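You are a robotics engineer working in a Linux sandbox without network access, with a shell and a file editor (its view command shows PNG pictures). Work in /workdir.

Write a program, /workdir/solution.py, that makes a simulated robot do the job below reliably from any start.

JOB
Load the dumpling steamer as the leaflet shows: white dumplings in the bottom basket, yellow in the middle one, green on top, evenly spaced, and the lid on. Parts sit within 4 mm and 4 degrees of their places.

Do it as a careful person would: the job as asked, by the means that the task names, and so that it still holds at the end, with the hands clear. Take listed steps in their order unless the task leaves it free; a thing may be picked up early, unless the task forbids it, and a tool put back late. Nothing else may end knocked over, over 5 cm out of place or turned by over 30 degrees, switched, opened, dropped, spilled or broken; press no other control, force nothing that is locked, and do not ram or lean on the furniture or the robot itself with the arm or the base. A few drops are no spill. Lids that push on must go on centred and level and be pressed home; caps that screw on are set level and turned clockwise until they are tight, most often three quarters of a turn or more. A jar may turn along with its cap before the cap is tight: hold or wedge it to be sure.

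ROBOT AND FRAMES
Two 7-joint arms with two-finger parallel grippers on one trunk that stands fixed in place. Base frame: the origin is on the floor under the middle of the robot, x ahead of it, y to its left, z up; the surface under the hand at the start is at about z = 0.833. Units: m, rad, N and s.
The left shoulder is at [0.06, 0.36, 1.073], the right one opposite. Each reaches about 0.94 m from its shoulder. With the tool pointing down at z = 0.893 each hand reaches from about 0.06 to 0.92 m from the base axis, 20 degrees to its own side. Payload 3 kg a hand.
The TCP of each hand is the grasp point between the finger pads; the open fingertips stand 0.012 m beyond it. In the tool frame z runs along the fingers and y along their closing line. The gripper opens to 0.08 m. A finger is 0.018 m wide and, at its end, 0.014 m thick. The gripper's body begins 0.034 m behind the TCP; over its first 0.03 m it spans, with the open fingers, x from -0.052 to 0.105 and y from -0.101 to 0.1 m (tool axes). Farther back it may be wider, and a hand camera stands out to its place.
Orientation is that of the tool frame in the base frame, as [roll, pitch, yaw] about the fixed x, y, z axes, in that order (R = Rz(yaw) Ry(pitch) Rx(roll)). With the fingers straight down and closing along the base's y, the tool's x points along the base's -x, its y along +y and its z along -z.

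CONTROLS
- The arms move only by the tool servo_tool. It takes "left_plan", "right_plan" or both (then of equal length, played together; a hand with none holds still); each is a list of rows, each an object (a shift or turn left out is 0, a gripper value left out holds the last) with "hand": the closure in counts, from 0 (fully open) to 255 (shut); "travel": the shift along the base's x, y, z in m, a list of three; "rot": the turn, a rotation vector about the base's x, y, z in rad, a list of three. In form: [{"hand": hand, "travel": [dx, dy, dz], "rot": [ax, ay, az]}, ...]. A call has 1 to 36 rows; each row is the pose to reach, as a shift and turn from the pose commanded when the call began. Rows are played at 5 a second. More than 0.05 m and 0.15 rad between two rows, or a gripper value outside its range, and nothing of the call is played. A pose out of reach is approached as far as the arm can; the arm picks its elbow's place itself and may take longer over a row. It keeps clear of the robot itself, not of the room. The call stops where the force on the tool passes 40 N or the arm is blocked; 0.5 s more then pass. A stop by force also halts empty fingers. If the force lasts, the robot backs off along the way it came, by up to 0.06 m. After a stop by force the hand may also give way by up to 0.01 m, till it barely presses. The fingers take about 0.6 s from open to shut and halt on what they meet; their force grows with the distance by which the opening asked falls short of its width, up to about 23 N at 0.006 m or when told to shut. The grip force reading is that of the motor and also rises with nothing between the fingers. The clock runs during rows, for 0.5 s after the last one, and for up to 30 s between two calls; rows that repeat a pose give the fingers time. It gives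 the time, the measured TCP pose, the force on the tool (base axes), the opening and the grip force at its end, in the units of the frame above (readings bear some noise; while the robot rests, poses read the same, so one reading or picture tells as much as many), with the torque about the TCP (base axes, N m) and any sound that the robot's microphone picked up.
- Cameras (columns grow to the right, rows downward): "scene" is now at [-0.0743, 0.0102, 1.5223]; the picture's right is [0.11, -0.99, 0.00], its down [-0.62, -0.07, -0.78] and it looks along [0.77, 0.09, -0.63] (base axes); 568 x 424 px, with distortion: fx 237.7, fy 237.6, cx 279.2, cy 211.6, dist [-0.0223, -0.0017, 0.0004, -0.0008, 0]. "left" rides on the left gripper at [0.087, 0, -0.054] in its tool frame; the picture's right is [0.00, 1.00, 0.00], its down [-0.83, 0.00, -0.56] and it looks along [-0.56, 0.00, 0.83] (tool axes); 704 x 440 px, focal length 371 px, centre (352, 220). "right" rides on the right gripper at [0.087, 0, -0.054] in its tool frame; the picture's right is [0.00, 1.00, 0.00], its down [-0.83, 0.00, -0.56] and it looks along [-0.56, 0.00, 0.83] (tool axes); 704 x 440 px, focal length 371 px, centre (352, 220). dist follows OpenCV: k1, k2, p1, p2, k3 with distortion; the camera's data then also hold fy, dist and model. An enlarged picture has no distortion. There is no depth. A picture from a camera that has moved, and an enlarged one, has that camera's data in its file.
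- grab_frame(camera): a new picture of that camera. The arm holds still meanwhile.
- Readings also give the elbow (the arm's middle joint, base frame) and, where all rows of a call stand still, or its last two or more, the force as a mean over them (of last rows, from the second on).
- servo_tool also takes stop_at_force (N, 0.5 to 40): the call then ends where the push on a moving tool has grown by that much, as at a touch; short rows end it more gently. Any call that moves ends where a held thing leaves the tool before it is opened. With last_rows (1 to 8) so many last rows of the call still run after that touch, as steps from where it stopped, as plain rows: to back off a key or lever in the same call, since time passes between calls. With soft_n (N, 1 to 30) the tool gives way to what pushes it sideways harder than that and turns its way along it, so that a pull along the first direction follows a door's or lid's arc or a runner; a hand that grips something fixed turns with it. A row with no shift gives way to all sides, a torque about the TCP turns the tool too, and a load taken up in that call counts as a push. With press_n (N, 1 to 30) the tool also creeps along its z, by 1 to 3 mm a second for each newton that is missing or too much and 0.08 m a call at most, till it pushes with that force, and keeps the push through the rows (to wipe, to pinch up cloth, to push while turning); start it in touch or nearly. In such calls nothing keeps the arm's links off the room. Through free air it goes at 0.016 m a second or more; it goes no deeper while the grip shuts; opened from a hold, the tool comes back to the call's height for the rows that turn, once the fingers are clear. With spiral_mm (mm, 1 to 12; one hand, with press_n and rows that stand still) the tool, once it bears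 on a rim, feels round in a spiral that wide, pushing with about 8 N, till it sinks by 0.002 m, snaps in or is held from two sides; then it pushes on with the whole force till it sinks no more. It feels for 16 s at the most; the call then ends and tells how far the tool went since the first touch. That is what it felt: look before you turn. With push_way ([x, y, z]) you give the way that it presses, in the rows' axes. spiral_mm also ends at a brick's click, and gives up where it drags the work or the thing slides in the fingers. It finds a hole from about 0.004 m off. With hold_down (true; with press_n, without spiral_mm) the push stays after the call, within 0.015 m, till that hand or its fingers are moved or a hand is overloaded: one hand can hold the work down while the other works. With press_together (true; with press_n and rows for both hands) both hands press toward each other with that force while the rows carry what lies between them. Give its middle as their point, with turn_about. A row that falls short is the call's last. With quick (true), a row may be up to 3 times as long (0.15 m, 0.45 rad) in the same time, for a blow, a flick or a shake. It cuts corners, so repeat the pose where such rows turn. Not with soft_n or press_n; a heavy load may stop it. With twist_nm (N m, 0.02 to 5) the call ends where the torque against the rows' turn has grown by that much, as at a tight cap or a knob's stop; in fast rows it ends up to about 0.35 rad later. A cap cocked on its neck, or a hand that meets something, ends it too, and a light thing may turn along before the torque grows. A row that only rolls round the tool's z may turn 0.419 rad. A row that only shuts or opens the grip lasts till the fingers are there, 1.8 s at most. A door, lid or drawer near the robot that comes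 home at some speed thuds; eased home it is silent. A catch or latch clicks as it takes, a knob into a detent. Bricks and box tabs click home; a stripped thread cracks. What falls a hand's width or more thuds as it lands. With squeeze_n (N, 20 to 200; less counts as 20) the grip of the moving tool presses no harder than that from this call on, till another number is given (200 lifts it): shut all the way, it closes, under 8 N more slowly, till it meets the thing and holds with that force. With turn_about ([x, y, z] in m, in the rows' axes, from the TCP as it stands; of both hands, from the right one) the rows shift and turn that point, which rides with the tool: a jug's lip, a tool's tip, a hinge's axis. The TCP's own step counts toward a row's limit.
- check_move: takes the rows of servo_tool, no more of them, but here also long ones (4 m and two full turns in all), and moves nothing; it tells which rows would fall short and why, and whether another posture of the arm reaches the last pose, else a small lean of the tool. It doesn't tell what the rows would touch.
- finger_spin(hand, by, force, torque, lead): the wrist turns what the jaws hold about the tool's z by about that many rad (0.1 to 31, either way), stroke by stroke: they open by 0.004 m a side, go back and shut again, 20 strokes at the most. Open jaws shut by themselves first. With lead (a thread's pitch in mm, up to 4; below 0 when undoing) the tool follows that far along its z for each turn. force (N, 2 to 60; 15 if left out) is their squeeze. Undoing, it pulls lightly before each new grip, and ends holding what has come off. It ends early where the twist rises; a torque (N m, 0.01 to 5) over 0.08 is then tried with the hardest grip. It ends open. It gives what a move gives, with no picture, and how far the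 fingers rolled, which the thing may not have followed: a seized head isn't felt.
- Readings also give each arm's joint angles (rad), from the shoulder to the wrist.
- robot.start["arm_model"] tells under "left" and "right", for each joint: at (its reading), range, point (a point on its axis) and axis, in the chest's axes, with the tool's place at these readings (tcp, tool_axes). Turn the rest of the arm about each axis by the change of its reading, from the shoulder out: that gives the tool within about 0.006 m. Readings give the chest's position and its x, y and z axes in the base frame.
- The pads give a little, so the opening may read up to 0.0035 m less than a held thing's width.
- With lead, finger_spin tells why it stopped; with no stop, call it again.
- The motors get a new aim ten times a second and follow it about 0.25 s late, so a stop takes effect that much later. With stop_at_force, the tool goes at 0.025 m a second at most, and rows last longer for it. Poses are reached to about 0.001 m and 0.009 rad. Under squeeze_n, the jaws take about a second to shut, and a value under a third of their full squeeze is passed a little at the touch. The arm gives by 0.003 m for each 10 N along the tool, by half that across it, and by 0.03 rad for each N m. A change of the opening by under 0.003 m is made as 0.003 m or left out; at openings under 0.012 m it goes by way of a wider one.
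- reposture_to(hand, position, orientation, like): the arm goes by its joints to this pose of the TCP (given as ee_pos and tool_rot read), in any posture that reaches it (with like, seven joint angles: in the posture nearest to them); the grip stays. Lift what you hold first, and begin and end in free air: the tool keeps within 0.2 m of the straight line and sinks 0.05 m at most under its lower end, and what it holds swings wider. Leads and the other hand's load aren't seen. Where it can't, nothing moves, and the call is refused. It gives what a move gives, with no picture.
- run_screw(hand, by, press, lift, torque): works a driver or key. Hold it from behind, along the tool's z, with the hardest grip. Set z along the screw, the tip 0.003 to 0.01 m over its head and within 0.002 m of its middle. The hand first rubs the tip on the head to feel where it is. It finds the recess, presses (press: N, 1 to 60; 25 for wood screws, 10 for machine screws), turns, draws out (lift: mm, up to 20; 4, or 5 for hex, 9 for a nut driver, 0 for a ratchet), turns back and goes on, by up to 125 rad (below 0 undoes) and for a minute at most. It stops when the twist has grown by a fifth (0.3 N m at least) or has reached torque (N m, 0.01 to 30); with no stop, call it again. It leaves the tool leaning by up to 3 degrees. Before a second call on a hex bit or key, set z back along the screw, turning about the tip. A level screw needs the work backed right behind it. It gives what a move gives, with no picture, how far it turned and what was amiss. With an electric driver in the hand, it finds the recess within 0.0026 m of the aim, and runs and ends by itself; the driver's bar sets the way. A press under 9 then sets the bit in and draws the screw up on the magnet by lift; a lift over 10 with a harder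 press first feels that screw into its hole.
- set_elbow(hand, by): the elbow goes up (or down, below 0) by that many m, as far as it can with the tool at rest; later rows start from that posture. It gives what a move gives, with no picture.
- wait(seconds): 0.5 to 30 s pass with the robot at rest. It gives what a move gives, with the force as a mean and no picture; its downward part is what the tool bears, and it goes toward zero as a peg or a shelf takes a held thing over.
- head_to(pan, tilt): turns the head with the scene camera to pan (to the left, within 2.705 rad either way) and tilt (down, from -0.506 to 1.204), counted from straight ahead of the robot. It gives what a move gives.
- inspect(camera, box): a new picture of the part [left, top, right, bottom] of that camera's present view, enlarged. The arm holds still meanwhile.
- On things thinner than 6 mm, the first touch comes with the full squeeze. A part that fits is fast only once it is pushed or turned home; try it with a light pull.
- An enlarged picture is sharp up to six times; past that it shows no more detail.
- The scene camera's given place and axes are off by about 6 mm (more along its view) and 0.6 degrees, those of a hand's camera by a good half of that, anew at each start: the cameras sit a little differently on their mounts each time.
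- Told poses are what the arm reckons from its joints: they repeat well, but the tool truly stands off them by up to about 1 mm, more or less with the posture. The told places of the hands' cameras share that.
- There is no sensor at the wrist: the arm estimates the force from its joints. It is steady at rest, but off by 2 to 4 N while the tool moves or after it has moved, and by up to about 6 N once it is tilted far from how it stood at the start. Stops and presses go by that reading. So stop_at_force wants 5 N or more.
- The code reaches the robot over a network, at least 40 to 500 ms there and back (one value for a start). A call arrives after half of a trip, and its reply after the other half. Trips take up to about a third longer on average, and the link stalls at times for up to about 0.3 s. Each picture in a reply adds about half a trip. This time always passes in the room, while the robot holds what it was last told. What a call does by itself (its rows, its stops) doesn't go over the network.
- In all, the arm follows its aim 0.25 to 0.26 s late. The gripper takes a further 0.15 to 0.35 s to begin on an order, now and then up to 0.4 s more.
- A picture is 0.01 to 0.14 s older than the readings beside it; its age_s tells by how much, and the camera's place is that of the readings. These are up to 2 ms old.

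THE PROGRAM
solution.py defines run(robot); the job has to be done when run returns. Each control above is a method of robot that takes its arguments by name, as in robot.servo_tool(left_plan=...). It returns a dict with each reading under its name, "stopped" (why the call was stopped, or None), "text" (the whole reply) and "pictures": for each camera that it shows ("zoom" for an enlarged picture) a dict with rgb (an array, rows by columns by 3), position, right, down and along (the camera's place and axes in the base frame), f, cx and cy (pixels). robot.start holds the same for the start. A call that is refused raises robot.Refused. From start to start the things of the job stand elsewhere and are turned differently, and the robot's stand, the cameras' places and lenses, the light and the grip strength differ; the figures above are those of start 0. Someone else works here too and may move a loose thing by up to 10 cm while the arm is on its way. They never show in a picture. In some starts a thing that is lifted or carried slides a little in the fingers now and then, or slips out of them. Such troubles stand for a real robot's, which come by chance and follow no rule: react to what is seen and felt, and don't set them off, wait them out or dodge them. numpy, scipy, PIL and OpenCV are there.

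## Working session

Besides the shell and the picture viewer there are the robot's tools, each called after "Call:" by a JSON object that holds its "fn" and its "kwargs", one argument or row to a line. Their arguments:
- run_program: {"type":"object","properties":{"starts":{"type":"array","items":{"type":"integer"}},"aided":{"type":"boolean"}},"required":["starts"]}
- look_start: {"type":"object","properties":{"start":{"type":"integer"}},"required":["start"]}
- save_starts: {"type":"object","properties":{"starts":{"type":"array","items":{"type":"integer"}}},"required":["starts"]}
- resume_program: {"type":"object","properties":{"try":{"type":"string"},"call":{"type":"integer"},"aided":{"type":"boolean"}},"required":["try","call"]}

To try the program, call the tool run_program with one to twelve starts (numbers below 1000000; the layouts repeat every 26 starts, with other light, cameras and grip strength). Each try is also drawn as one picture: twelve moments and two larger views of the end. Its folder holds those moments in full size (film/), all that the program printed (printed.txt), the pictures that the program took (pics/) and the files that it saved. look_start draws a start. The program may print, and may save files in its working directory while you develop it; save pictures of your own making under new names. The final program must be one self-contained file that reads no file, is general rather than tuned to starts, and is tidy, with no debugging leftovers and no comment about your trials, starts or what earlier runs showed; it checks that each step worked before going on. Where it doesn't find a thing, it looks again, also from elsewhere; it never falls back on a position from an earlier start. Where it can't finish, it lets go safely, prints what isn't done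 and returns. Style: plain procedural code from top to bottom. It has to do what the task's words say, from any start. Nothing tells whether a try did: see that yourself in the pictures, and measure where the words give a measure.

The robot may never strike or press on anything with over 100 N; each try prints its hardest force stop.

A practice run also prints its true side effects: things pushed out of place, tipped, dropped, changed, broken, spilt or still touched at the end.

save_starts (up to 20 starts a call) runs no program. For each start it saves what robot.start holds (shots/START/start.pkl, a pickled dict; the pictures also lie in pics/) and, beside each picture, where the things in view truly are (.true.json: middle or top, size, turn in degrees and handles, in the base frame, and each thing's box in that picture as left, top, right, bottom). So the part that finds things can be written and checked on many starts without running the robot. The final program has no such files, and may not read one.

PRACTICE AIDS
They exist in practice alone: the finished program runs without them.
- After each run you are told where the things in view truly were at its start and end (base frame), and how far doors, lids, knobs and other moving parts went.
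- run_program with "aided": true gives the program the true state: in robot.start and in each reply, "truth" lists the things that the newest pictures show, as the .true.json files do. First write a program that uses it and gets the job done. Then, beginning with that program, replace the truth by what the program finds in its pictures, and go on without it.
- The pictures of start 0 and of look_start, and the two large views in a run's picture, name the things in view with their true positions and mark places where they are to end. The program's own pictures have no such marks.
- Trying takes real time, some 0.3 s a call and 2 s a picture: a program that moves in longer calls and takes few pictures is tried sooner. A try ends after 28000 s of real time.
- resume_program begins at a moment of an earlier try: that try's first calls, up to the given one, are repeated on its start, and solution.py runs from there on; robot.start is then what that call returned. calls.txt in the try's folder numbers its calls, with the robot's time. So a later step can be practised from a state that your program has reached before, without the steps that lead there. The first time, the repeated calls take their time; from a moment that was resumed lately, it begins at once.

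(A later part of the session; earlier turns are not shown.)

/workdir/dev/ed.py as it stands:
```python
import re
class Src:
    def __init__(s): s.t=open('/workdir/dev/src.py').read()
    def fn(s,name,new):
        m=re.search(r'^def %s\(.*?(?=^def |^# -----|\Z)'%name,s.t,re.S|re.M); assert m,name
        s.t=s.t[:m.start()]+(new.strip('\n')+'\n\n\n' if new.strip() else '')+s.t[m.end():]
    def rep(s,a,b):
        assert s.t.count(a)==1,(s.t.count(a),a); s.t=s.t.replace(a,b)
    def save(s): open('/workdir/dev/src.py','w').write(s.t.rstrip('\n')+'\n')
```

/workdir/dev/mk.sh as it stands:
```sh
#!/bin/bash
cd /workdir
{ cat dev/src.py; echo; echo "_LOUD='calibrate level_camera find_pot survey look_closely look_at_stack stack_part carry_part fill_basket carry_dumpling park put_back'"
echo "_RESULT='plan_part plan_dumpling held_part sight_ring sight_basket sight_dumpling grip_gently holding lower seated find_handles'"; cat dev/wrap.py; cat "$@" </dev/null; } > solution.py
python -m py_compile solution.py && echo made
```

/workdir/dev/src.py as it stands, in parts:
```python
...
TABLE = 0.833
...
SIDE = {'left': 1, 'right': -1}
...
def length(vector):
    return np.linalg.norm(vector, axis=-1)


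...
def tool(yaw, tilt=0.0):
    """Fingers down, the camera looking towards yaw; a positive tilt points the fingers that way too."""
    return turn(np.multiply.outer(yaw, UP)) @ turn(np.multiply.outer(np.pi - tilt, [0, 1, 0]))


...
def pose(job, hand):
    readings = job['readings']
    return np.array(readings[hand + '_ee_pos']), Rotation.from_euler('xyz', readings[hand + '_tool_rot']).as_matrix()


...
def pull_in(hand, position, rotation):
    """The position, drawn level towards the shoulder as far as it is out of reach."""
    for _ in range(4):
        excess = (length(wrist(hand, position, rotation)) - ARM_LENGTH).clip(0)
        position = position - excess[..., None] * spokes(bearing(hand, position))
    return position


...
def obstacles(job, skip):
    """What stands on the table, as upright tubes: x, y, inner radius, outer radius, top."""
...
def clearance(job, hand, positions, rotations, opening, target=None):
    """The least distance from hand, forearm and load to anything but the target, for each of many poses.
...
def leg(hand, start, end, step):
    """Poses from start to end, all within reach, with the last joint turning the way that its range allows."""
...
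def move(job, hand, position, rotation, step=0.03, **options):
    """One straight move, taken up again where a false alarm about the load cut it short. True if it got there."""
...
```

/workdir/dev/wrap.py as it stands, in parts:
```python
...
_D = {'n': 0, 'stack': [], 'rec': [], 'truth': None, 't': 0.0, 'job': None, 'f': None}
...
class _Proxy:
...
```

```bash
cd /workdir; cat > dev/t40.py <<'E'
import pickle,sys,glob,numpy as np
np.set_printoptions(precision=2,suppress=True,linewidth=200)
for run in sys.argv[1:]:
    f=glob.glob('runs/%s_start%s/rec.pkl'%tuple(run.split('_')))[0]
    R=pickle.load(open(f,'rb'))
    last={}
    for r in R:
        o=r['out']
        if r['name']!='servo_tool': continue
        h='left' if 'left_plan' in r['kw'] else 'right'
        q=np.array(o[h+'_joint angles'])
        if h in last and (abs(q[2]-last[h][2])>0.35 or abs(q[2])>1.0):
            print(run,r['n'],h,np.array(o[h+'_ee_pos']),q,'elbow',np.array(o[h+'_elbow']),r['stack'][-3:])
        last[h]=q
E
python dev/t40.py 021_5 | head -80
```

```text
021_5 4 right [ 0.44 -0.6   1.17] [-0.21 -0.37 -0.31  2.19 -0.11  1.31 -0.47] elbow [ 0.02 -0.38  1.4 ] ['park', 'travel', 'move']
021_5 18 right [ 0.6  -0.04  1.17] [ 0.24  0.24  0.35  1.52 -0.08  1.4   0.59] elbow [ 0.2  -0.3   1.36] ['survey', 'travel', 'move']
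021_5 27 right [ 0.44 -0.6   1.17] [-0.35 -0.36 -0.18  2.19 -0.07  1.31 -0.5 ] elbow [ 0.02 -0.36  1.4 ] ['park', 'travel', 'move']
021_5 65 left [0.44 0.6  1.17] [ 0.01 -0.4  -0.49  2.18 -0.19  1.33 -0.41] elbow [0.01 0.4  1.39] ['park', 'travel', 'move']
021_5 66 right [ 0.6  -0.04  1.17] [ 0.13  0.24  0.46  1.53 -0.1   1.39  0.61] elbow [ 0.2  -0.3   1.36] ['survey', 'travel', 'move']
021_5 68 right [ 0.44 -0.6   1.17] [-0.36 -0.36 -0.17  2.19 -0.06  1.31 -0.51] elbow [ 0.02 -0.36  1.4 ] ['park', 'travel', 'move']
021_5 69 left [ 0.63 -0.06  1.17] [ 0.67  0.73  0.11  0.73 -0.35  1.79 -1.23] elbow [0.27 0.18 1.25] ['look_closely', 'travel', 'move']
021_5 97 right [ 0.6  -0.04  1.17] [ 0.12  0.24  0.48  1.53 -0.11  1.4   0.61] elbow [ 0.2  -0.31  1.36] ['survey', 'travel', 'move']
021_5 99 right [ 0.44 -0.6   1.17] [-0.37 -0.36 -0.16  2.19 -0.07  1.31 -0.51] elbow [ 0.02 -0.36  1.4 ] ['park', 'travel', 'move']
021_5 100 left [ 0.6  -0.01  1.17] [ 0.73  0.32 -0.16  1.4   0.05  1.44 -1.53] elbow [0.2  0.25 1.35] ['look_closely', 'travel', 'move']
021_5 154 right [ 0.6  -0.04  1.17] [ 0.12  0.24  0.49  1.53 -0.12  1.4   0.61] elbow [ 0.2  -0.31  1.36] ['survey', 'travel', 'move']
021_5 156 right [ 0.44 -0.6   1.17] [-0.36 -0.36 -0.17  2.19 -0.06  1.31 -0.51] elbow [ 0.02 -0.36  1.4 ] ['park', 'travel', 'move']
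021_5 211 right [ 0.6  -0.04  1.17] [ 0.12  0.24  0.48  1.53 -0.11  1.4   0.61] elbow [ 0.2  -0.3   1.36] ['survey', 'travel', 'move']
021_5 213 right [ 0.44 -0.6   1.17] [-0.36 -0.36 -0.17  2.19 -0.06  1.3  -0.5 ] elbow [ 0.02 -0.36  1.4 ] ['park', 'travel', 'move']
021_5 236 left [0.79 0.15 1.07] [ 0.87  0.87 -1.03  1.16  0.79  1.35 -0.57] elbow [0.29 0.2  1.25] ['look_at_stack', 'travel', 'move']
021_5 237 left [0.77 0.2  1.07] [ 0.68  0.92 -1.05  1.03  1.02  1.7   1.07] elbow [0.32 0.24 1.23] ['look_at_stack', 'travel', 'move']
021_5 240 left [0.44 0.6  1.17] [ 1.67  0.5  -2.39  2.17  0.35  1.37 -0.86] elbow [0.11 0.26 1.38] ['park', 'travel', 'move']
```

```bash
cd /workdir; cat > dev/t41.py <<'E'
import pickle,sys,glob,numpy as np
np.set_printoptions(precision=2,suppress=True,linewidth=200)
for f in sorted(glob.glob('runs/01[789]*/rec.pkl')+glob.glob('runs/02*/rec.pkl')):
    R=pickle.load(open(f,'rb'))
    s=f.split('/')[1].ljust(14)
    for h in ('left','right'):
        Q=np.array([r['out'][h+'_joint angles'] for r in R if r['name']=='servo_tool' and h+'_plan' in r['kw']])
        E=np.array([r['out'][h+'_elbow'] for r in R if r['name']=='servo_tool' and h+'_plan' in r['kw']])
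        s+=' | %s q1 %5.2f %5.2f q3 %5.2f %5.2f q5 %5.2f %5.2f n>1 %2d ez %.2f'%(h[0],Q[:,0].min(),Q[:,0].max(),Q[:,2].min(),Q[:,2].max(),Q[:,4].min(),Q[:,4].max(),(abs(Q[:,2])>1).sum(),E[:,2].min())
    print(s)
E
python dev/t41.py; python dev/t40.py 022_5 | tail -40 | cut -c1-170
```

```text
017_start0     | l q1 -0.83  0.85 q3 -0.47  0.83 q5 -1.25  0.62 n>1  0 ez 1.12 | r q1 -0.33  0.65 q3 -0.35  0.69 q5 -0.84  0.30 n>1  0 ez 1.13
017_start11    | l q1 -0.19  0.77 q3 -0.59  0.26 q5 -0.75  0.46 n>1  0 ez 1.21 | r q1 -0.73  0.42 q3 -0.35  0.86 q5 -1.02  0.55 n>1  0 ez 1.15
017_start16    | l q1 -0.32  0.89 q3 -0.60  0.56 q5 -0.83  0.79 n>1  0 ez 1.11 | r q1 -0.25  0.68 q3 -0.52  0.55 q5 -0.80  0.75 n>1  0 ez 1.12
017_start3     | l q1 -0.53  0.85 q3 -0.50  0.40 q5 -0.91  0.74 n>1  0 ez 1.15 | r q1 -0.27  0.69 q3 -0.48  0.68 q5 -1.01  0.27 n>1  0 ez 1.06
018_start11    | l q1  0.02  0.03 q3 -0.50 -0.50 q5 -0.20 -0.19 n>1  0 ez 1.39 | r q1 -0.25  0.14 q3 -0.08  0.22 q5 -0.14  0.16 n>1  0 ez 1.25
018_start15    | l q1  0.04  0.36 q3 -0.51  0.10 q5 -0.20  0.02 n>1  0 ez 1.39 | r q1 -0.29  0.31 q3 -0.04  0.33 q5 -0.21  0.14 n>1  0 ez 1.23
018_start2     | l q1  0.42  0.71 q3 -0.80  0.12 q5 -0.39  0.06 n>1  0 ez 1.37 | r q1 -0.27  0.19 q3 -0.03  0.27 q5 -0.18  0.12 n>1  0 ez 1.23
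018_start25    | l q1 -0.09  0.32 q3 -0.41  0.10 q5 -0.15 -0.02 n>1  0 ez 1.36 | r q1 -0.30  0.13 q3 -0.02  0.28 q5 -0.20  0.12 n>1  0 ez 1.23
018_start6     | l q1  0.40  0.69 q3 -0.79  0.15 q5 -0.37  0.07 n>1  0 ez 1.38 | r q1 -0.34  0.14 q3  0.00  0.29 q5 -0.23  0.11 n>1  0 ez 1.19
018_start8     | l q1 -0.05  0.36 q3 -0.44  0.09 q5 -0.17 -0.01 n>1  0 ez 1.37 | r q1 -0.24  0.15 q3 -0.08  0.22 q5 -0.15  0.15 n>1  0 ez 1.24
019_start0     | l q1 -0.07  0.26 q3 -0.42  0.10 q5 -0.16  0.01 n>1  0 ez 1.39 | r q1 -0.39  0.36 q3  0.04  0.51 q5 -1.22  0.13 n>1  0 ez 1.27
019_start12    | l q1 -0.11  0.27 q3 -0.39  0.07 q5 -0.14 -0.01 n>1  0 ez 1.37 | r q1 -0.33  0.37 q3 -0.00  0.33 q5 -1.16  0.16 n>1  0 ez 1.15
019_start13    | l q1 -0.07  0.31 q3 -0.42  0.09 q5 -0.16 -0.01 n>1  0 ez 1.38 | r q1 -0.44  0.19 q3 -0.04  0.46 q5 -1.15  0.10 n>1  0 ez 1.23
019_start3     | l q1 -0.18  0.11 q3 -0.33  0.07 q5 -0.12  0.00 n>1  0 ez 1.39 | r q1 -0.39  0.43 q3  0.02  0.41 q5 -1.22  0.15 n>1  0 ez 1.26
019_start5     | l q1 -0.17 -0.17 q3 -0.34 -0.33 q5 -0.13 -0.12 n>1  0 ez 1.40 | r q1 -0.32  0.50 q3 -0.03  0.30 q5 -1.02  0.18 n>1  0 ez 1.23
019_start7     | l q1 -0.12  0.26 q3 -0.38  0.09 q5 -0.14 -0.02 n>1  0 ez 1.37 | r q1 -0.48  0.12 q3  0.08  0.45 q5 -1.08  0.09 n>1  0 ez 1.20
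021_start0     | l q1 -0.18  0.87 q3 -0.72  0.27 q5 -0.72  0.43 n>1  0 ez 1.16 | r q1 -0.21  0.70 q3 -0.46  0.28 q5 -0.82  0.31 n>1  0 ez 1.19
021_start12    | l q1 -0.13  1.09 q3 -0.84  0.13 q5 -0.78  0.43 n>1  0 ez 1.16 | r q1 -0.22  0.61 q3 -0.35  0.30 q5 -0.84  0.31 n>1  0 ez 1.20
021_start5     | l q1 -0.25  1.67 q3 -2.39  0.17 q5 -0.67  1.02 n>1  3 ez 1.10 | r q1 -0.37  0.24 q3 -0.31  0.49 q5 -0.73  0.24 n>1  0 ez 1.22
022_start0     | l q1 -0.90  0.88 q3 -0.60  0.72 q5 -1.11  0.73 n>1  0 ez 1.17 | r q1 -0.35  0.63 q3 -0.37  0.59 q5 -0.82  0.30 n>1  0 ez 1.17
022_start12    | l q1 -1.09  0.68 q3 -0.52  0.83 q5 -1.20  0.43 n>1  0 ez 1.16 | r q1 -0.41  0.60 q3 -0.33  0.64 q5 -0.85  0.31 n>1  0 ez 1.16
022_start5     | l q1 -0.61  2.86 q3 -2.45  0.55 q5 -0.81  1.37 n>1 45 ez 1.05 | r q1 -0.41  2.87 q3 -2.04  0.72 q5 -1.21  0.90 n>1 57 ez 1.18
022_5 481 right [ 0.72 -0.03  1.12] [ 2.86 -1.12 -1.58  1.1  -1.13  1.63 -0.32] elbow [ 0.36 -0.36  1.21] ['park', 'travel', 'move']
022_5 487 right [ 0.72 -0.04  1.12] [ 2.86 -1.12 -1.58  1.1  -1.12  1.64 -0.32] elbow [ 0.36 -0.36  1.21] ['survey', 'travel', 'move']
022_5 489 right [ 0.72 -0.04  1.13] [ 2.86 -1.11 -1.57  1.1  -1.12  1.63 -0.32] elbow [ 0.35 -0.36  1.21] ['park', 'travel', 'move']
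022_5 493 right [ 0.72 -0.04  1.13] [ 2.86 -1.11 -1.57  1.1  -1.12  1.64 -0.32] elbow [ 0.35 -0.36  1.21] ['survey', 'travel', 'move']
022_5 495 right [ 0.72 -0.04  1.13] [ 2.85 -1.08 -1.6   1.1  -1.08  1.62 -0.32] elbow [ 0.35 -0.36  1.22] ['park', 'travel', 'move']
022_5 496 left [0.5  0.19 1.17] [ 0.74 -0.3  -0.33  2.12 -0.11  1.31  0.45] elbow [0.06 0.39 1.4 ] ['survey', 'travel', 'move']
022_5 498 left [0.44 0.6  1.17] [ 0.48 -0.57 -0.84  2.16 -0.41  1.4  -0.21] elbow [-0.02  0.47  1.37] ['park', 'travel', 'move']
022_5 499 right [ 0.72 -0.04  1.13] [ 2.86 -1.08 -1.6   1.1  -1.08  1.62 -0.33] elbow [ 0.35 -0.36  1.22] ['survey', 'travel', 'move']
022_5 501 right [ 0.72 -0.04  1.14] [ 2.86 -1.1  -1.58  1.09 -1.11  1.64 -0.33] elbow [ 0.35 -0.36  1.22] ['park', 'travel', 'move']
022_5 502 left [0.66 0.52 1.17] [ 0.64  0.36 -1.08  1.55  0.31  1.43 -0.97] elbow [0.22 0.33 1.35] ['survey', 'travel', 'move']
022_5 505 right [ 0.72 -0.04  1.14] [ 2.86 -1.09 -1.58  1.08 -1.1   1.65 -0.33] elbow [ 0.35 -0.36  1.22] ['survey', 'travel', 'move']
022_5 507 right [ 0.72 -0.04  1.14] [ 2.86 -1.09 -1.57  1.08 -1.1   1.65 -0.33] elbow [ 0.35 -0.36  1.22] ['park', 'travel', 'move']
022_5 515 right [ 0.72 -0.04  1.14] [ 2.87 -1.08 -1.58  1.08 -1.09  1.65 -0.33] elbow [ 0.35 -0.36  1.22] ['survey', 'travel', 'move']
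022_5 517 right [ 0.72 -0.04  1.15] [ 2.86 -1.04 -1.63  1.09 -1.04  1.62 -0.34] elbow [ 0.35 -0.36  1.23] ['park', 'travel', 'move']
022_5 521 right [ 0.72 -0.04  1.15] [ 2.86 -1.04 -1.63  1.07 -1.03  1.62 -0.34] elbow [ 0.35 -0.36  1.23] ['survey', 'travel', 'move']
022_5 523 right [ 0.72 -0.04  1.15] [ 2.86 -1.04 -1.63  1.08 -1.03  1.63 -0.34] elbow [ 0.35 -0.36  1.23] ['park', 'travel', 'move']
022_5 524 left [0.5  0.2  1.17] [ 0.84 -0.31 -0.43  2.12 -0.13  1.31  0.47] elbow [0.07 0.4  1.4 ] ['survey', 'travel', 'move']
022_5 528 right [ 0.72 -0.06  1.16] [ 2.85 -1.07 -1.58  1.01 -1.02  1.71 -0.85] elbow [ 0.35 -0.36  1.22] ['look_closely', 'travel', 'move']
022_5 530 right [ 0.72 -0.06  1.16] [ 2.86 -1.07 -1.58  1.   -1.01  1.71 -0.85] elbow [ 0.35 -0.36  1.22] ['park', 'travel', 'move']
022_5 531 left [0.68 0.   1.17] [ 0.14  0.52  0.55  1.19 -0.26  1.4   0.11] elbow [0.27 0.29 1.31] ['look_closely', 'travel', 'move']
022_5 532 left [0.44 0.6  1.17] [-0.51 -0.35 -0.05  2.18 -0.03  1.31 -0.53] elbow [0.03 0.35 1.4 ] ['park', 'travel', 'move']
022_5 533 right [ 0.73 -0.08  1.16] [ 2.86 -1.   -1.68  1.01 -1.01  1.73 -0.29] elbow [ 0.34 -0.36  1.24] ['look_closely', 'travel', 'move']
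022_5 535 right [ 0.73 -0.08  1.16] [ 2.86 -1.02 -1.64  1.   -1.05  1.75 -0.29] elbow [ 0.34 -0.36  1.23] ['park', 'travel', 'move']
022_5 541 right [ 0.72 -0.08  1.16] [ 2.87 -1.02 -1.64  1.   -1.04  1.76 -0.29] elbow [ 0.34 -0.35  1.23] ['survey', 'travel', 'move']
022_5 543 right [ 0.72 -0.09  1.17] [ 2.86 -1.01 -1.64  1.   -1.04  1.76 -0.29] elbow [ 0.34 -0.35  1.24] ['park', 'travel', 'move']
022_5 544 right [ 0.44 -0.6   1.17] [ 1.1  -1.23 -0.98  2.09 -0.96  1.85  0.24] elbow [-0.01 -0.64  1.22] ['park', 'travel', 'move']
022_5 548 right [0.5  0.13 1.17] [ 1.03  0.35 -0.24  1.36  0.08  1.45  0.8 ] elbow [ 0.17 -0.21  1.34] ['survey', 'travel', 'move']
022_5 550 right [ 0.44 -0.6   1.17] [ 0.58 -0.64 -0.9   2.15 -0.49  1.44 -0.14] elbow [-0.03 -0.49  1.36] ['park', 'travel', 'move']
022_5 551 left [0.5  0.2  1.17] [-0.23 -0.34  0.51  2.13  0.17  1.32  0.21] elbow [0.03 0.31 1.4 ] ['survey', 'travel', 'move']
022_5 553 left [0.44 0.6  1.17] [-0.52 -0.35 -0.03  2.19 -0.01  1.3  -0.55] elbow [0.03 0.35 1.4 ] ['park', 'travel', 'move']
022_5 562 right [ 0.6  -0.04  1.17] [ 1.02  0.26 -0.55  1.52  0.13  1.4   0.46] elbow [ 0.17 -0.26  1.36] ['survey', 'travel', 'move']
022_5 564 right [ 0.44 -0.6   1.17] [ 0.61 -0.67 -0.92  2.15 -0.51  1.45 -0.12] elbow [-0.03 -0.5   1.35] ['park', 'travel', 'move']
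022_5 565 left [0.77 0.2  1.17] [-0.02  0.77  0.35  0.7   0.05  1.74  1.46] elbow [0.34 0.34 1.25] ['look_at_stack', 'travel', 'move']
022_5 570 right [ 0.6  -0.03  1.17] [ 0.96  0.25 -0.49  1.52  0.12  1.4   0.47] elbow [ 0.18 -0.26  1.36] ['survey', 'travel', 'move']
022_5 572 right [ 0.44 -0.6   1.17] [ 0.62 -0.67 -0.92  2.15 -0.52  1.45 -0.12] elbow [-0.03 -0.51  1.35] ['park', 'travel', 'move']
022_5 578 right [ 0.6  -0.03  1.17] [ 1.02  0.26 -0.56  1.52  0.14  1.41  0.46] elbow [ 0.17 -0.26  1.36] ['survey', 'travel', 'move']
022_5 580 right [ 0.44 -0.6   1.17] [ 0.62 -0.68 -0.93  2.16 -0.53  1.45 -0.12] elbow [-0.03 -0.51  1.35] ['park', 'travel', 'move']
022_5 586 right [ 0.6  -0.03  1.17] [ 0.99  0.25 -0.51  1.52  0.12  1.4   0.47] elbow [ 0.18 -0.26  1.36] ['survey', 'travel', 'move']
022_5 588 right [ 0.44 -0.6   1.17] [ 0.63 -0.68 -0.93  2.15 -0.53  1.46 -0.1 ] elbow [-0.03 -0.51  1.35] ['park', 'travel', 'move']
022_5 593 left [0.44 0.6  1.17] [-0.61 -0.35  0.04  2.19  0.02  1.31 -0.58] elbow [0.04 0.34 1.4 ] ['park', 'travel', 'move']
```

```bash
cd /workdir; cp dev/src.py dev/src_v4.py; cat > /tmp/e.py <<'E'
import sys; sys.path.insert(0,'/workdir/dev')
from ed import Src
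s=Src()
s.rep("""CAMERA_TILT = 0.597
""","""CAMERA_TILT = 0.597
PARK_JOINTS = [-0.5, -0.35, 0.0, 2.2, 0.0, 1.3, -0.55]
""")
s.fn('park','')
s.fn('travel','''
def route(job, hand, position, rotation):
    """Up, across at the lowest height that clears everything, and down."""
    start = pose(job, hand)
    for height in np.arange(max(start[0][2], position[2]), max(start[0][2], position[2], 1.24) + 0.01, 0.015):
        rise, across = [(pull_in(hand, np.r_[p[:2], height], r), r) for p, r in (start, (position, rotation))]
        if clearance(job, hand, *leg(hand, rise, across, 0.015), job['readings'][hand + '_opening']).min() > 0.018:
            break
    step = 0.02 if job['load'] else 0.04
    corners = [corner for corner, end in ((rise, start[0]), (across, position)) if height > end[2] + 0.003]
    return all(move(job, hand, *stop, step) for stop in corners + [(position, rotation)])


def twisted(job, hand):
    """Whether the first and third joints have wound up against each other, which would run them into their limits."""
    joints = job['readings'][hand + '_joint angles']
    return abs(joints[0]) > 1.2 or abs(joints[2]) > 0.9


def park(job, hand):
    """Takes a hand out of the way and untwists its arm; True if it is out of the way."""
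    position = np.array([0.44, SIDE[hand] * 0.6, 1.17])
    arrived = route(job, hand, position, tool(0.0))
    clear = pose(job, hand)[0][2] > max(tube[4] for tube in obstacles(job, None) + [[TABLE] * 5]) + 0.08
    if clear and (twisted(job, hand) or not arrived):
        try:
            job['readings'] = job['robot'].reposture_to(hand=hand, position=position.tolist(),
                                                        orientation=[np.pi, 0.0, np.pi], like=PARK_JOINTS)
        except job['robot'].Refused:
            pass
    if length(pose(job, hand)[0] - position) < 0.05:
        job['busy'].discard(hand)
    return hand not in job['busy']


def travel(job, hand, position, rotation):
    """Takes a hand to a pose, once the other hand has made way; True if it got there."""
    if not all(park(job, other) for other in job['busy'] - {hand}):
        return False
    if twisted(job, hand) and not job['load']:
        park(job, hand)
    job['busy'].add(hand)
    return route(job, hand, position, rotation)
''')
s.rep("""        if not targets:
            return True
""","""        if not targets or failures > 8:
            return not targets
""")
s.save()
E
python /tmp/e.py; cat > dev/x4.py <<'E'


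_travel = travel
def _J(job, h): return np.round(job['readings'][h + '_joint angles'], 2)
def run(robot):
    _D['f'] = open('log.txt', 'w')
    robot = _Proxy(robot)
    job = {'robot': robot, 'readings': robot.start, 'busy': set(SIDE), 'load': None,
           'cameras': {hand: {'shifts': [], 'mount': np.zeros(6)} for hand in SIDE},
           'things': [], 'mistakes': [], 'board': None, 'stack': [], 'handles': None, 'inside': [], 'front': None}
    for h in ('right', 'left'):
        print(h, pose(job, h)[0], _J(job, h))
    for h in ('right', 'left'):
        t = robot.start['time_s']
        print(h, park(job, h), pose(job, h)[0], _J(job, h), job['readings']['time_s'] - t, job['readings']['text'][:300])
E
dev/mk.sh dev/x4.py; grep -n "^ *49[0-9] " runs/022_start5/calls.txt | cut -c1-100 | head
```

```text
made
490:490 1159.7 s servo_tool
491:491 1160.1 s grab_frame
492:492 1164.2 s servo_tool
493:493 1165.3 s servo_tool
494:494 1165.7 s grab_frame
495:495 1168.5 s servo_tool
496:496 1171.6 s servo_tool
497:497 1172.0 s grab_frame
498:498 1176.8 s servo_tool
499:499 1178.0 s servo_tool
```

Call:
{"fn": "resume_program", "kwargs": {
  "try": "022_start5",
  "call": 499,
  "aided": true
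}}

```text
start 5: the program ran to its end; ended at 1187 s after 3 calls; force stops 0; side effects: none; picture: runs/023_start5/film.png
truly, at the start (base frame, m): bamboo basket middle [0.665, 0.33, 0.861], turned -90.0 degrees; white dumpling middle [0.612, 0.01, 0.855], turned -83.0 degrees; white dumpling middle [0.686, -0.048, 0.855], turned -43.0 degrees; white dumpling middle [0.76, -0.105, 0.855], turned -3.0 degrees; bamboo basket middle [0.84, 0.33, 0.861], turned -55.0 degrees; yellow dumpling middle [0.62, -0.056, 0.855], turned -83.0 degrees; yellow dumpling middle [0.694, -0.113, 0.855], turned -43.0 degrees; yellow dumpling middle [0.744, 0.026, 0.855], turned -3.0 degrees; bamboo basket middle [0.801, 0.49, 0.861], turned -20.0 degrees; green dumpling middle [0.629, -0.121, 0.855], turned -83.0 degrees; green dumpling middle [0.678, 0.018, 0.855], turned -43.0 degrees; green dumpling middle [0.752, -0.04, 0.855], turned -3.0 degrees; bamboo lid middle [0.905, -0.101, 0.854], turned -69.0 degrees; dumpling board middle [0.686, -0.048, 0.837], turned -83.0 degrees; steamer pot middle [0.76, 0.165, 0.868], turned 0.0 degrees
truly, at the end (base frame, m): bamboo basket middle [0.76, 0.164, 0.924], turned -1.0 degrees; white dumpling middle [0.73, 0.147, 0.921], turned -23.0 degrees; white dumpling middle [0.72, -0.067, 0.859], turned -110.0 degrees; white dumpling middle [0.788, 0.148, 0.921], turned 2.0 degrees; bamboo basket middle [0.84, 0.33, 0.861], turned -55.0 degrees; yellow dumpling middle [0.621, -0.056, 0.855], turned -83.0 degrees; yellow dumpling middle [0.694, -0.113, 0.855], turned -43.0 degrees; yellow dumpling middle [0.744, 0.026, 0.855], turned -3.0 degrees; bamboo basket middle [0.801, 0.49, 0.861], turned -20.0 degrees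; green dumpling middle [0.629, -0.121, 0.855], turned -83.0 degrees; green dumpling middle [0.678, 0.018, 0.855], turned -43.0 degrees; green dumpling middle [0.752, -0.04, 0.855], turned -3.0 degrees; bamboo lid middle [0.905, -0.101, 0.854], turned -69.0 degrees
truly, parts that move: left fridge door turns from 0 (shut) to 105 (open) degrees: 0 at the start, 0 to 0 on the way, 0 at the end
right [ 0.722  -0.0368  1.1344] [ 2.86 -1.08 -1.6   1.1  -1.08  1.62 -0.33]
left [0.4398 0.6006 1.1697] [ 0.48 -0.57 -0.84  2.17 -0.42  1.4  -0.2 ]
right True [ 0.4401 -0.5999  1.1699] [-0.52 -0.35 -0.04  2.18 -0.01  1.31 -0.56] 7.7000000000000455 time_s: 1185.7
left_ee_pos: [0.4398, 0.6006, 1.1697]
left_tool_rot: [-3.136, 0.004, 3.141]
left_wrist_force: [-0.6, -1.4, 1.5]
left_ft_torque: [0.09, -0.03, -0.11]
left_opening: 0.0412
left_finger_force: 0.0
left_joint angles: [0.475, -0.574, -0.841, 2.166, -0.419, 1.396, -0.204]
left_elbow: [-0.024
left True [0.4403 0.6004 1.1704] [ 0.48 -0.57 -0.84  2.16 -0.42  1.4  -0.2 ] 8.900000000000091 time_s: 1186.9
left_ee_pos: [0.4403, 0.6004, 1.1704]
left_tool_rot: [3.138, -0.005, 3.142]
left_wrist_force: [-1.0, -0.1, 2.0]
left_ft_torque: [-0.05, -0.05, -0.05]
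left_opening: 0.0412
left_finger_force: 0.0
left_joint angles: [0.475, -0.567, -0.838, 2.161, -0.422, 1.403, -0.202]
left_elbow: [-0.02
```

```bash
cd /workdir; grep -n "def route\|def twisted\|def park\|def travel\|failures > 8" dev/src.py; dev/mk.sh; tail -3 solution.py; ls runs | tail -3
```

```text
606:def route(job, hand, position, rotation):
618:def twisted(job, hand):
624:def park(job, hand):
640:def travel(job, hand, position, rotation):
1170:        if not targets or failures > 8:
made
    except Exception: _log(_tb.format_exc()); print(_tb.format_exc()[-600:])
    _pk.dump(_D['rec'], open('rec.pkl', 'wb'))
    print('calls', _D['n'], 'time', _D['t'], 'cpu %.0f' % _time.process_time())
022_start12
022_start5
023_start5
```

Call:
{"fn": "run_program", "kwargs": {
  "starts": [8,9,10,15,17,22,4,14,19,24],
  "aided": true
}}

```text
start 8: the program ran to its end; ended at 795 s after 420 calls; force stops 0; side effects: none; picture: runs/024_start8/film.png
truly, at the start (base frame, m): bamboo basket middle [0.665, 0.18, 0.861], turned -90.0 degrees; white dumpling middle [0.632, -0.162, 0.855], turned -99.0 degrees; white dumpling middle [0.688, -0.237, 0.855], turned -59.0 degrees; white dumpling middle [0.743, -0.312, 0.855], turned -19.0 degrees; bamboo basket middle [0.84, 0.18, 0.861], turned -55.0 degrees; yellow dumpling middle [0.622, -0.227, 0.855], turned -99.0 degrees; yellow dumpling middle [0.678, -0.302, 0.855], turned -59.0 degrees; yellow dumpling middle [0.763, -0.182, 0.855], turned -19.0 degrees; bamboo basket middle [0.752, 0.333, 0.861], turned -20.0 degrees; green dumpling middle [0.613, -0.292, 0.855], turned -99.0 degrees; green dumpling middle [0.698, -0.172, 0.855], turned -59.0 degrees; green dumpling middle [0.753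, -0.247, 0.855], turned -19.0 degrees; bamboo lid middle [0.903, -0.223, 0.854], turned -78.0 degrees; steamer pot middle [0.76, 0.015, 0.868], turned 0.0 degrees; dumpling board middle [0.688, -0.237, 0.837], turned -99.0 degrees
truly, at the end (base frame, m): bamboo basket middle [0.759, 0.016, 0.924], turned 0.0 degrees; white dumpling middle [0.79, -0.001, 0.921], turned -49.0 degrees; bamboo basket middle [0.76, 0.015, 0.973], turned -1.0 degrees; yellow dumpling middle [0.79, -0.002, 0.97], turned -79.0 degrees; yellow dumpling middle [0.76, 0.049, 0.97], turned 27.0 degrees; bamboo basket middle [0.76, 0.016, 1.022], turned 0.0 degrees; green dumpling middle [0.729, -0.001, 1.019], turned -73.0 degrees; green dumpling middle [0.789, -0.001, 1.019], turned -49.0 degrees; green dumpling middle [0.76, 0.05, 1.019], turned 52.0 degrees; bamboo lid middle [0.759, 0.016, 1.064], turned -90.0 degrees
truly, parts that move: middle fridge door turns from 0 (shut) to 105 (open) degrees: 0 at the start, 0 to 0 on the way, 0 at the end
The steamer is loaded.
calls 420 time 795.0 cpu 49

start 9: the program ran to its end; ended at 847 s after 432 calls; force stops 0; side effects: none; picture: runs/024_start9/film.png
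truly, at the start (base frame, m): bamboo basket middle [0.651, 0.253, 0.861], turned -94.0 degrees; white dumpling middle [0.631, -0.068, 0.855], turned -101.0 degrees; white dumpling middle [0.683, -0.146, 0.855], turned -61.0 degrees; white dumpling middle [0.735, -0.223, 0.855], turned -21.0 degrees; bamboo basket middle [0.872, 0.236, 0.861], turned -9.0 degrees; yellow dumpling middle [0.618, -0.133, 0.855], turned -101.0 degrees; yellow dumpling middle [0.67, -0.21, 0.855], turned -61.0 degrees; yellow dumpling middle [0.761, -0.093, 0.855], turned -21.0 degrees; bamboo basket middle [0.742, 0.423, 0.861], turned -2.0 degrees; green dumpling middle [0.606, -0.198, 0.855], turned -101.0 degrees; green dumpling middle [0.696, -0.081, 0.855], turned -61.0 degrees; green dumpling middle [0.748, -0.158, 0.855], turned -21.0 degrees; bamboo lid middle [0.898, -0.257, 0.854], turned 13.0 degrees; steamer pot middle [0.76, 0.065, 0.868], turned 0.0 degrees; dumpling board middle [0.683, -0.146, 0.837], turned -101.0 degrees
truly, at the end (base frame, m): bamboo basket middle [0.76, 0.065, 0.924], turned 0.0 degrees; white dumpling middle [0.788, 0.049, 0.921], turned -51.0 degrees; bamboo basket middle [0.76, 0.064, 0.973], turned 1.0 degrees; yellow dumpling middle [0.759, 0.098, 0.97], turned -152.0 degrees; yellow dumpling middle [0.79, 0.047, 0.97], turned -41.0 degrees; bamboo basket middle [0.759, 0.065, 1.022], turned 0.0 degrees; green dumpling middle [0.789, 0.048, 1.019], turned -86.0 degrees; green dumpling middle [0.759, 0.099, 1.019], turned 179.0 degrees; green dumpling middle [0.73, 0.047, 1.019], turned 89.0 degrees; bamboo lid middle [0.759, 0.066, 1.064], turned 1.0 degrees
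truly, parts that move: middle fridge door turns from 0 (shut) to 105 (open) degrees: 0 at the start, 0 to 0 on the way, 0 at the end
The steamer is loaded.
calls 432 time 847.2 cpu 55

start 10: the program ran to its end; ended at 728 s after 406 calls; force stops 0; side effects: none; picture: runs/024_start10/film.png
truly, at the start (base frame, m): bamboo basket middle [0.665, 0.23, 0.861], turned -90.0 degrees; white dumpling middle [0.615, -0.062, 0.855], turned -95.0 degrees; white dumpling middle [0.675, -0.134, 0.855], turned -55.0 degrees; white dumpling middle [0.735, -0.206, 0.855], turned -15.0 degrees; bamboo basket middle [0.84, 0.23, 0.861], turned -55.0 degrees; yellow dumpling middle [0.609, -0.128, 0.855], turned -95.0 degrees; yellow dumpling middle [0.669, -0.2, 0.855], turned -55.0 degrees; yellow dumpling middle [0.747, -0.074, 0.855], turned -15.0 degrees; bamboo basket middle [0.755, 0.386, 0.861], turned -22.0 degrees; green dumpling middle [0.603, -0.194, 0.855], turned -95.0 degrees; green dumpling middle [0.681, -0.068, 0.855], turned -55.0 degrees; green dumpling middle [0.741, -0.14, 0.855], turned -15.0 degrees; bamboo lid middle [0.889, -0.151, 0.854], turned -105.0 degrees; steamer pot middle [0.76, 0.065, 0.868], turned 0.0 degrees; dumpling board middle [0.675, -0.134, 0.837], turned -95.0 degrees
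truly, at the end (base frame, m): bamboo basket middle [0.759, 0.064, 0.924], turned 1.0 degrees; white dumpling middle [0.789, 0.048, 0.921], turned -45.0 degrees; bamboo basket middle [0.761, 0.066, 0.973], turned 1.0 degrees; yellow dumpling middle [0.761, 0.099, 0.97], turned -145.0 degrees; yellow dumpling middle [0.789, 0.049, 0.97], turned -40.0 degrees; bamboo basket middle [0.76, 0.065, 1.022], turned -1.0 degrees; green dumpling middle [0.73, 0.049, 1.019], turned 160.0 degrees; green dumpling middle [0.76, 0.099, 1.019], turned -70.0 degrees; green dumpling middle [0.789, 0.048, 1.019], turned -10.0 degrees; bamboo lid middle [0.76, 0.066, 1.064], turned -90.0 degrees
The steamer is loaded.
calls 406 time 728.1 cpu 52

start 15: the program ran to its end; ended at 798 s after 439 calls; force stops 0; side effects: none; picture: runs/024_start15/film.png
truly, at the start (base frame, m): bamboo basket middle [0.665, 0.23, 0.861], turned -90.0 degrees; white dumpling middle [0.617, -0.059, 0.855], turned -89.0 degrees; white dumpling middle [0.683, -0.124, 0.855], turned -49.0 degrees; white dumpling middle [0.75, -0.189, 0.855], turned -9.0 degrees; bamboo basket middle [0.84, 0.23, 0.861], turned -55.0 degrees; yellow dumpling middle [0.617, -0.125, 0.855], turned -89.0 degrees; yellow dumpling middle [0.684, -0.19, 0.855], turned -49.0 degrees; yellow dumpling middle [0.749, -0.057, 0.855], turned -9.0 degrees; bamboo basket middle [0.766, 0.386, 0.861], turned -20.0 degrees; green dumpling middle [0.618, -0.191, 0.855], turned -89.0 degrees; green dumpling middle [0.683, -0.058, 0.855], turned -49.0 degrees; green dumpling middle [0.749, -0.123, 0.855], turned -9.0 degrees; bamboo lid middle [0.893, -0.203, 0.854], turned 105.0 degrees; steamer pot middle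 [0.76, 0.065, 0.868], turned 0.0 degrees; dumpling board middle [0.683, -0.124, 0.837], turned -89.0 degrees
truly, at the end (base frame, m): bamboo basket middle [0.76, 0.065, 0.924], turned 1.0 degrees; white dumpling middle [0.79, 0.048, 0.921], turned -39.0 degrees; bamboo basket middle [0.759, 0.064, 0.973], turned 1.0 degrees; yellow dumpling middle [0.759, 0.099, 0.97], turned -140.0 degrees; yellow dumpling middle [0.79, 0.048, 0.97], turned -84.0 degrees; bamboo basket middle [0.761, 0.064, 1.022], turned -1.0 degrees; green dumpling middle [0.731, 0.048, 1.019], turned 166.0 degrees; green dumpling middle [0.76, 0.099, 1.019], turned -60.0 degrees; green dumpling middle [0.79, 0.048, 1.019], turned 16.0 degrees; bamboo lid middle [0.76, 0.064, 1.064], turned 91.0 degrees
The steamer is loaded.
calls 439 time 798.4 cpu 56

start 17: the program ran to its end; ended at 720 s after 401 calls; force stops 0; side effects: none; picture: runs/024_start17/film.png
truly, at the start (base frame, m): bamboo basket middle [0.665, 0.18, 0.861], turned -90.0 degrees; white dumpling middle [0.59, -0.156, 0.855], turned -25.0 degrees; white dumpling middle [0.673, -0.237, 0.855], turned -52.0 degrees; white dumpling middle [0.756, -0.35, 0.851], turned 152.0 degrees; bamboo basket middle [0.859, 0.183, 0.861], turned -72.0 degrees; yellow dumpling middle [0.598, -0.245, 0.855], turned 26.0 degrees; yellow dumpling middle [0.67, -0.303, 0.855], turned -52.0 degrees; yellow dumpling middle [0.741, -0.174, 0.855], turned -12.0 degrees; bamboo basket middle [0.752, 0.333, 0.861], turned -20.0 degrees; green dumpling middle [0.604, -0.301, 0.855], turned -92.0 degrees; green dumpling middle [0.675, -0.171, 0.855], turned -52.0 degrees; green dumpling middle [0.739, -0.24,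 0.855], turned -12.0 degrees; bamboo lid middle [0.871, -0.169, 0.854], turned -82.0 degrees; steamer pot middle [0.76, 0.015, 0.868], turned 0.0 degrees; dumpling board middle [0.673, -0.237, 0.837], turned -92.0 degrees
truly, at the end (base frame, m): bamboo basket middle [0.76, 0.015, 0.924], turned -1.0 degrees; white dumpling middle [0.79, -0.003, 0.921], turned 40.0 degrees; bamboo basket middle [0.76, 0.015, 0.973], turned 0.0 degrees; yellow dumpling middle [0.79, -0.002, 0.97], turned 47.0 degrees; yellow dumpling middle [0.762, 0.049, 0.97], turned 28.0 degrees; bamboo basket middle [0.76, 0.015, 1.022], turned 0.0 degrees; green dumpling middle [0.731, -0.001, 1.019], turned -67.0 degrees; green dumpling middle [0.789, -0.002, 1.019], turned -37.0 degrees; green dumpling middle [0.761, 0.049, 1.019], turned 58.0 degrees; bamboo lid middle [0.762, 0.015, 1.064], turned -91.0 degrees
truly, parts that move: middle fridge door turns from 0 (shut) to 105 (open) degrees: 0 at the start, 0 to 0 on the way, 0 at the end
The steamer is loaded.
calls 401 time 720.2 cpu 50

start 22: the program ran to its end; ended at 950 s after 462 calls; force stops 0; side effects: none; picture: runs/024_start22/film.png
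truly, at the start (base frame, m): bamboo basket middle [0.665, 0.23, 0.861], turned -90.0 degrees; white dumpling middle [0.589, -0.085, 0.851], turned -138.0 degrees; white dumpling middle [0.684, -0.186, 0.855], turned -57.0 degrees; white dumpling middle [0.741, -0.26, 0.855], turned -17.0 degrees; bamboo basket middle [0.84, 0.23, 0.861], turned -55.0 degrees; yellow dumpling middle [0.618, -0.178, 0.855], turned -97.0 degrees; yellow dumpling middle [0.675, -0.252, 0.855], turned -57.0 degrees; yellow dumpling middle [0.758, -0.129, 0.855], turned -17.0 degrees; bamboo basket middle [0.777, 0.376, 0.861], turned -11.0 degrees; green dumpling middle [0.61, -0.243, 0.855], turned -97.0 degrees; green dumpling middle [0.692, -0.121, 0.855], turned -57.0 degrees; green dumpling middle [0.749, -0.195, 0.855], turned -17.0 degrees; bamboo lid middle [0.889, -0.179, 0.854], turned 171.0 degrees; steamer pot middle [0.76, 0.065, 0.868], turned 0.0 degrees; dumpling board middle [0.684, -0.186, 0.837], turned -97.0 degrees
truly, at the end (base frame, m): bamboo basket middle [0.759, 0.065, 0.924], turned 1.0 degrees; bamboo basket middle [0.758, 0.066, 0.973], turned 1.0 degrees; yellow dumpling middle [0.787, 0.048, 0.97], turned -83.0 degrees; yellow dumpling middle [0.758, 0.1, 0.97], turned -2.0 degrees; bamboo basket middle [0.759, 0.066, 1.022], turned 0.0 degrees; green dumpling middle [0.789, 0.048, 1.019], turned -72.0 degrees; green dumpling middle [0.728, 0.048, 1.019], turned -173.0 degrees; green dumpling middle [0.759, 0.099, 1.019], turned -58.0 degrees; bamboo lid middle [0.759, 0.066, 1.064], turned -179.0 degrees
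truly, parts that move: middle fridge door turns from 0 (shut) to 105 (open) degrees: 0 at the start, 0 to 0 on the way, 0 at the end
The steamer is loaded.
calls 462 time 950.0 cpu 58

start 4: the program ran to its end; ended at 878 s after 453 calls; force stops 0; side effects: none; picture: runs/024_start4/film.png
truly, at the start (base frame, m): bamboo basket middle [0.665, 0.33, 0.861], turned -90.0 degrees; white dumpling middle [0.596, 0.034, 0.852], turned 170.0 degrees; white dumpling middle [0.701, -0.048, 0.855], turned -50.0 degrees; white dumpling middle [0.767, -0.114, 0.855], turned -10.0 degrees; bamboo basket middle [0.862, 0.335, 0.861], turned -69.0 degrees; yellow dumpling middle [0.624, -0.045, 0.855], turned 22.0 degrees; yellow dumpling middle [0.701, -0.114, 0.855], turned -50.0 degrees; yellow dumpling middle [0.766, 0.018, 0.855], turned -10.0 degrees; bamboo basket middle [0.781, 0.483, 0.861], turned -16.0 degrees; green dumpling middle [0.635, -0.115, 0.855], turned -90.0 degrees; green dumpling middle [0.7, 0.018, 0.855], turned -50.0 degrees; green dumpling middle [0.767, -0.048, 0.855], turned -10.0 degrees; bamboo lid middle [0.884, -0.061, 0.854], turned -89.0 degrees; steamer pot middle [0.76, 0.165, 0.868], turned 0.0 degrees; dumpling board middle [0.701, -0.048, 0.837], turned -90.0 degrees
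truly, at the end (base frame, m): bamboo basket middle [0.76, 0.165, 0.924], turned -1.0 degrees; bamboo basket middle [0.76, 0.165, 0.973], turned 0.0 degrees; bamboo basket middle [0.759, 0.165, 1.022], turned -1.0 degrees; bamboo lid middle [0.759, 0.165, 1.064], turned -91.0 degrees
truly, parts that move: middle fridge door turns from 0 (shut) to 105 (open) degrees: 0 at the start, 0 to 0 on the way, 0 at the end
The steamer is loaded.
calls 453 time 878.1 cpu 55

start 14: the program ran to its end; ended at 785 s after 432 calls; force stops 0; side effects: none; picture: runs/024_start14/film.png
truly, at the start (base frame, m): bamboo basket middle [0.665, 0.23, 0.861], turned -90.0 degrees; white dumpling middle [0.585, -0.045, 0.851], turned 9.0 degrees; white dumpling middle [0.686, -0.142, 0.855], turned -55.0 degrees; white dumpling middle [0.775, -0.295, 0.847], turned -60.0 degrees; bamboo basket middle [0.84, 0.23, 0.861], turned -55.0 degrees; yellow dumpling middle [0.62, -0.137, 0.855], turned -95.0 degrees; yellow dumpling middle [0.68, -0.208, 0.855], turned -55.0 degrees; yellow dumpling middle [0.757, -0.082, 0.855], turned -15.0 degrees; bamboo basket middle [0.752, 0.383, 0.861], turned -20.0 degrees; green dumpling middle [0.615, -0.203, 0.855], turned -95.0 degrees; green dumpling middle [0.691, -0.077, 0.855], turned -55.0 degrees; green dumpling middle [0.751, -0.148, 0.855], turned -15.0 degrees; bamboo lid middle [0.964, -0.213, 0.854], turned 129.0 degrees; steamer pot middle [0.76, 0.065, 0.868], turned 0.0 degrees; dumpling board middle [0.686, -0.142, 0.837], turned -95.0 degrees
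truly, at the end (base frame, m): bamboo basket middle [0.759, 0.066, 0.924], turned 1.0 degrees; white dumpling middle [0.789, 0.048, 0.921], turned -45.0 degrees; bamboo basket middle [0.759, 0.065, 0.973], turned 2.0 degrees; yellow dumpling middle [0.789, 0.048, 0.97], turned -85.0 degrees; yellow dumpling middle [0.759, 0.1, 0.97], turned 80.0 degrees; bamboo basket middle [0.76, 0.066, 1.022], turned 0.0 degrees; green dumpling middle [0.79, 0.047, 1.019], turned -80.0 degrees; green dumpling middle [0.76, 0.1, 1.019], turned -75.0 degrees; green dumpling middle [0.731, 0.048, 1.019], turned 61.0 degrees; bamboo lid middle [0.76, 0.065, 1.064], turned -180.0 degrees
truly, parts that move: middle fridge door turns from 0 (shut) to 105 (open) degrees: 0 at the start, 0 to 0 on the way, 0 at the end
The steamer is loaded.
calls 432 time 785.1 cpu 54

start 19: the program ran to its end; ended at 1231 s after 581 calls; force stops 0; side effects: none; picture: runs/024_start19/film.png
truly, at the start (base frame, m): bamboo basket middle [0.715, 0.28, 0.861], turned -90.0 degrees; white dumpling middle [0.63, -0.057, 0.852], turned 154.0 degrees; white dumpling middle [0.733, -0.146, 0.855], turned -51.0 degrees; white dumpling middle [0.798, -0.213, 0.855], turned -11.0 degrees; bamboo basket middle [0.89, 0.28, 0.861], turned -55.0 degrees; yellow dumpling middle [0.667, -0.145, 0.855], turned -91.0 degrees; yellow dumpling middle [0.732, -0.212, 0.855], turned -51.0 degrees; yellow dumpling middle [0.8, -0.081, 0.855], turned -11.0 degrees; bamboo basket middle [0.804, 0.434, 0.861], turned -17.0 degrees; green dumpling middle [0.666, -0.211, 0.855], turned -91.0 degrees; green dumpling middle [0.734, -0.08, 0.855], turned -51.0 degrees; green dumpling middle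 [0.799, -0.147, 0.855], turned -11.0 degrees; bamboo lid middle [0.946, -0.127, 0.854], turned -86.0 degrees; dumpling board middle [0.733, -0.146, 0.837], turned -91.0 degrees; steamer pot middle [0.81, 0.115, 0.868], turned 0.0 degrees
truly, at the end (base frame, m): bamboo basket middle [0.81, 0.114, 0.924], turned 0.0 degrees; bamboo basket middle [0.808, 0.114, 0.973], turned -1.0 degrees; yellow dumpling middle [0.839, 0.096, 0.97], turned -32.0 degrees; yellow dumpling middle [0.808, 0.149, 0.97], turned -96.0 degrees; bamboo basket middle [0.809, 0.114, 1.022], turned 0.0 degrees; green dumpling middle [0.837, 0.097, 1.019], turned -60.0 degrees; green dumpling middle [0.777, 0.098, 1.019], turned -166.0 degrees; green dumpling middle [0.808, 0.147, 1.019], turned -57.0 degrees; bamboo lid middle [0.808, 0.115, 1.064], turned -90.0 degrees
truly, parts that move: middle fridge door turns from 0 (shut) to 105 (open) degrees: 0 at the start, 0 to 0 on the way, 0 at the end
The steamer is loaded.
calls 581 time 1231.1 cpu 67

start 24: the program ran to its end; ended at 709 s after 397 calls; force stops 0; side effects: none; picture: runs/024_start24/film.png
truly, at the start (base frame, m): bamboo basket middle [0.665, 0.13, 0.861], turned -90.0 degrees; white dumpling middle [0.593, -0.178, 0.851], turned -36.0 degrees; white dumpling middle [0.69, -0.276, 0.855], turned -56.0 degrees; white dumpling middle [0.825, -0.351, 0.847], turned -168.0 degrees; bamboo basket middle [0.84, 0.13, 0.861], turned -55.0 degrees; yellow dumpling middle [0.625, -0.269, 0.855], turned -96.0 degrees; yellow dumpling middle [0.683, -0.342, 0.855], turned -56.0 degrees; yellow dumpling middle [0.763, -0.217, 0.855], turned -16.0 degrees; bamboo basket middle [0.749, 0.287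, 0.861], turned -20.0 degrees; green dumpling middle [0.618, -0.335, 0.855], turned -96.0 degrees; green dumpling middle [0.697, -0.211, 0.855], turned -56.0 degrees; green dumpling middle [0.756, -0.283, 0.855], turned -16.0 degrees; bamboo lid middle [0.94, -0.322, 0.854], turned 0.0 degrees; steamer pot middle [0.76, -0.035, 0.868], turned 0.0 degrees; dumpling board middle [0.69, -0.276, 0.837], turned -96.0 degrees
truly, at the end (base frame, m): bamboo basket middle [0.76, -0.035, 0.924], turned 0.0 degrees; white dumpling middle [0.79, -0.051, 0.921], turned -96.0 degrees; bamboo basket middle [0.759, -0.035, 0.973], turned 1.0 degrees; yellow dumpling middle [0.73, -0.052, 0.97], turned -76.0 degrees; yellow dumpling middle [0.759, -0.001, 0.97], turned 34.0 degrees; yellow dumpling middle [0.789, -0.051, 0.97], turned -51.0 degrees; bamboo basket middle [0.758, -0.035, 1.022], turned 0.0 degrees; green dumpling middle [0.729, -0.051, 1.019], turned -70.0 degrees; green dumpling middle [0.758, -0.001, 1.019], turned 19.0 degrees; green dumpling middle [0.789, -0.051, 1.019], turned -46.0 degrees; bamboo lid middle [0.757, -0.033, 1.064], turned 1.0 degrees
truly, parts that move: middle fridge door turns from 0 (shut) to 105 (open) degrees: 0 at the start, 0 to 0 on the way, 0 at the end
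The steamer is loaded.
calls 397 time 709.2 cpu 49
```

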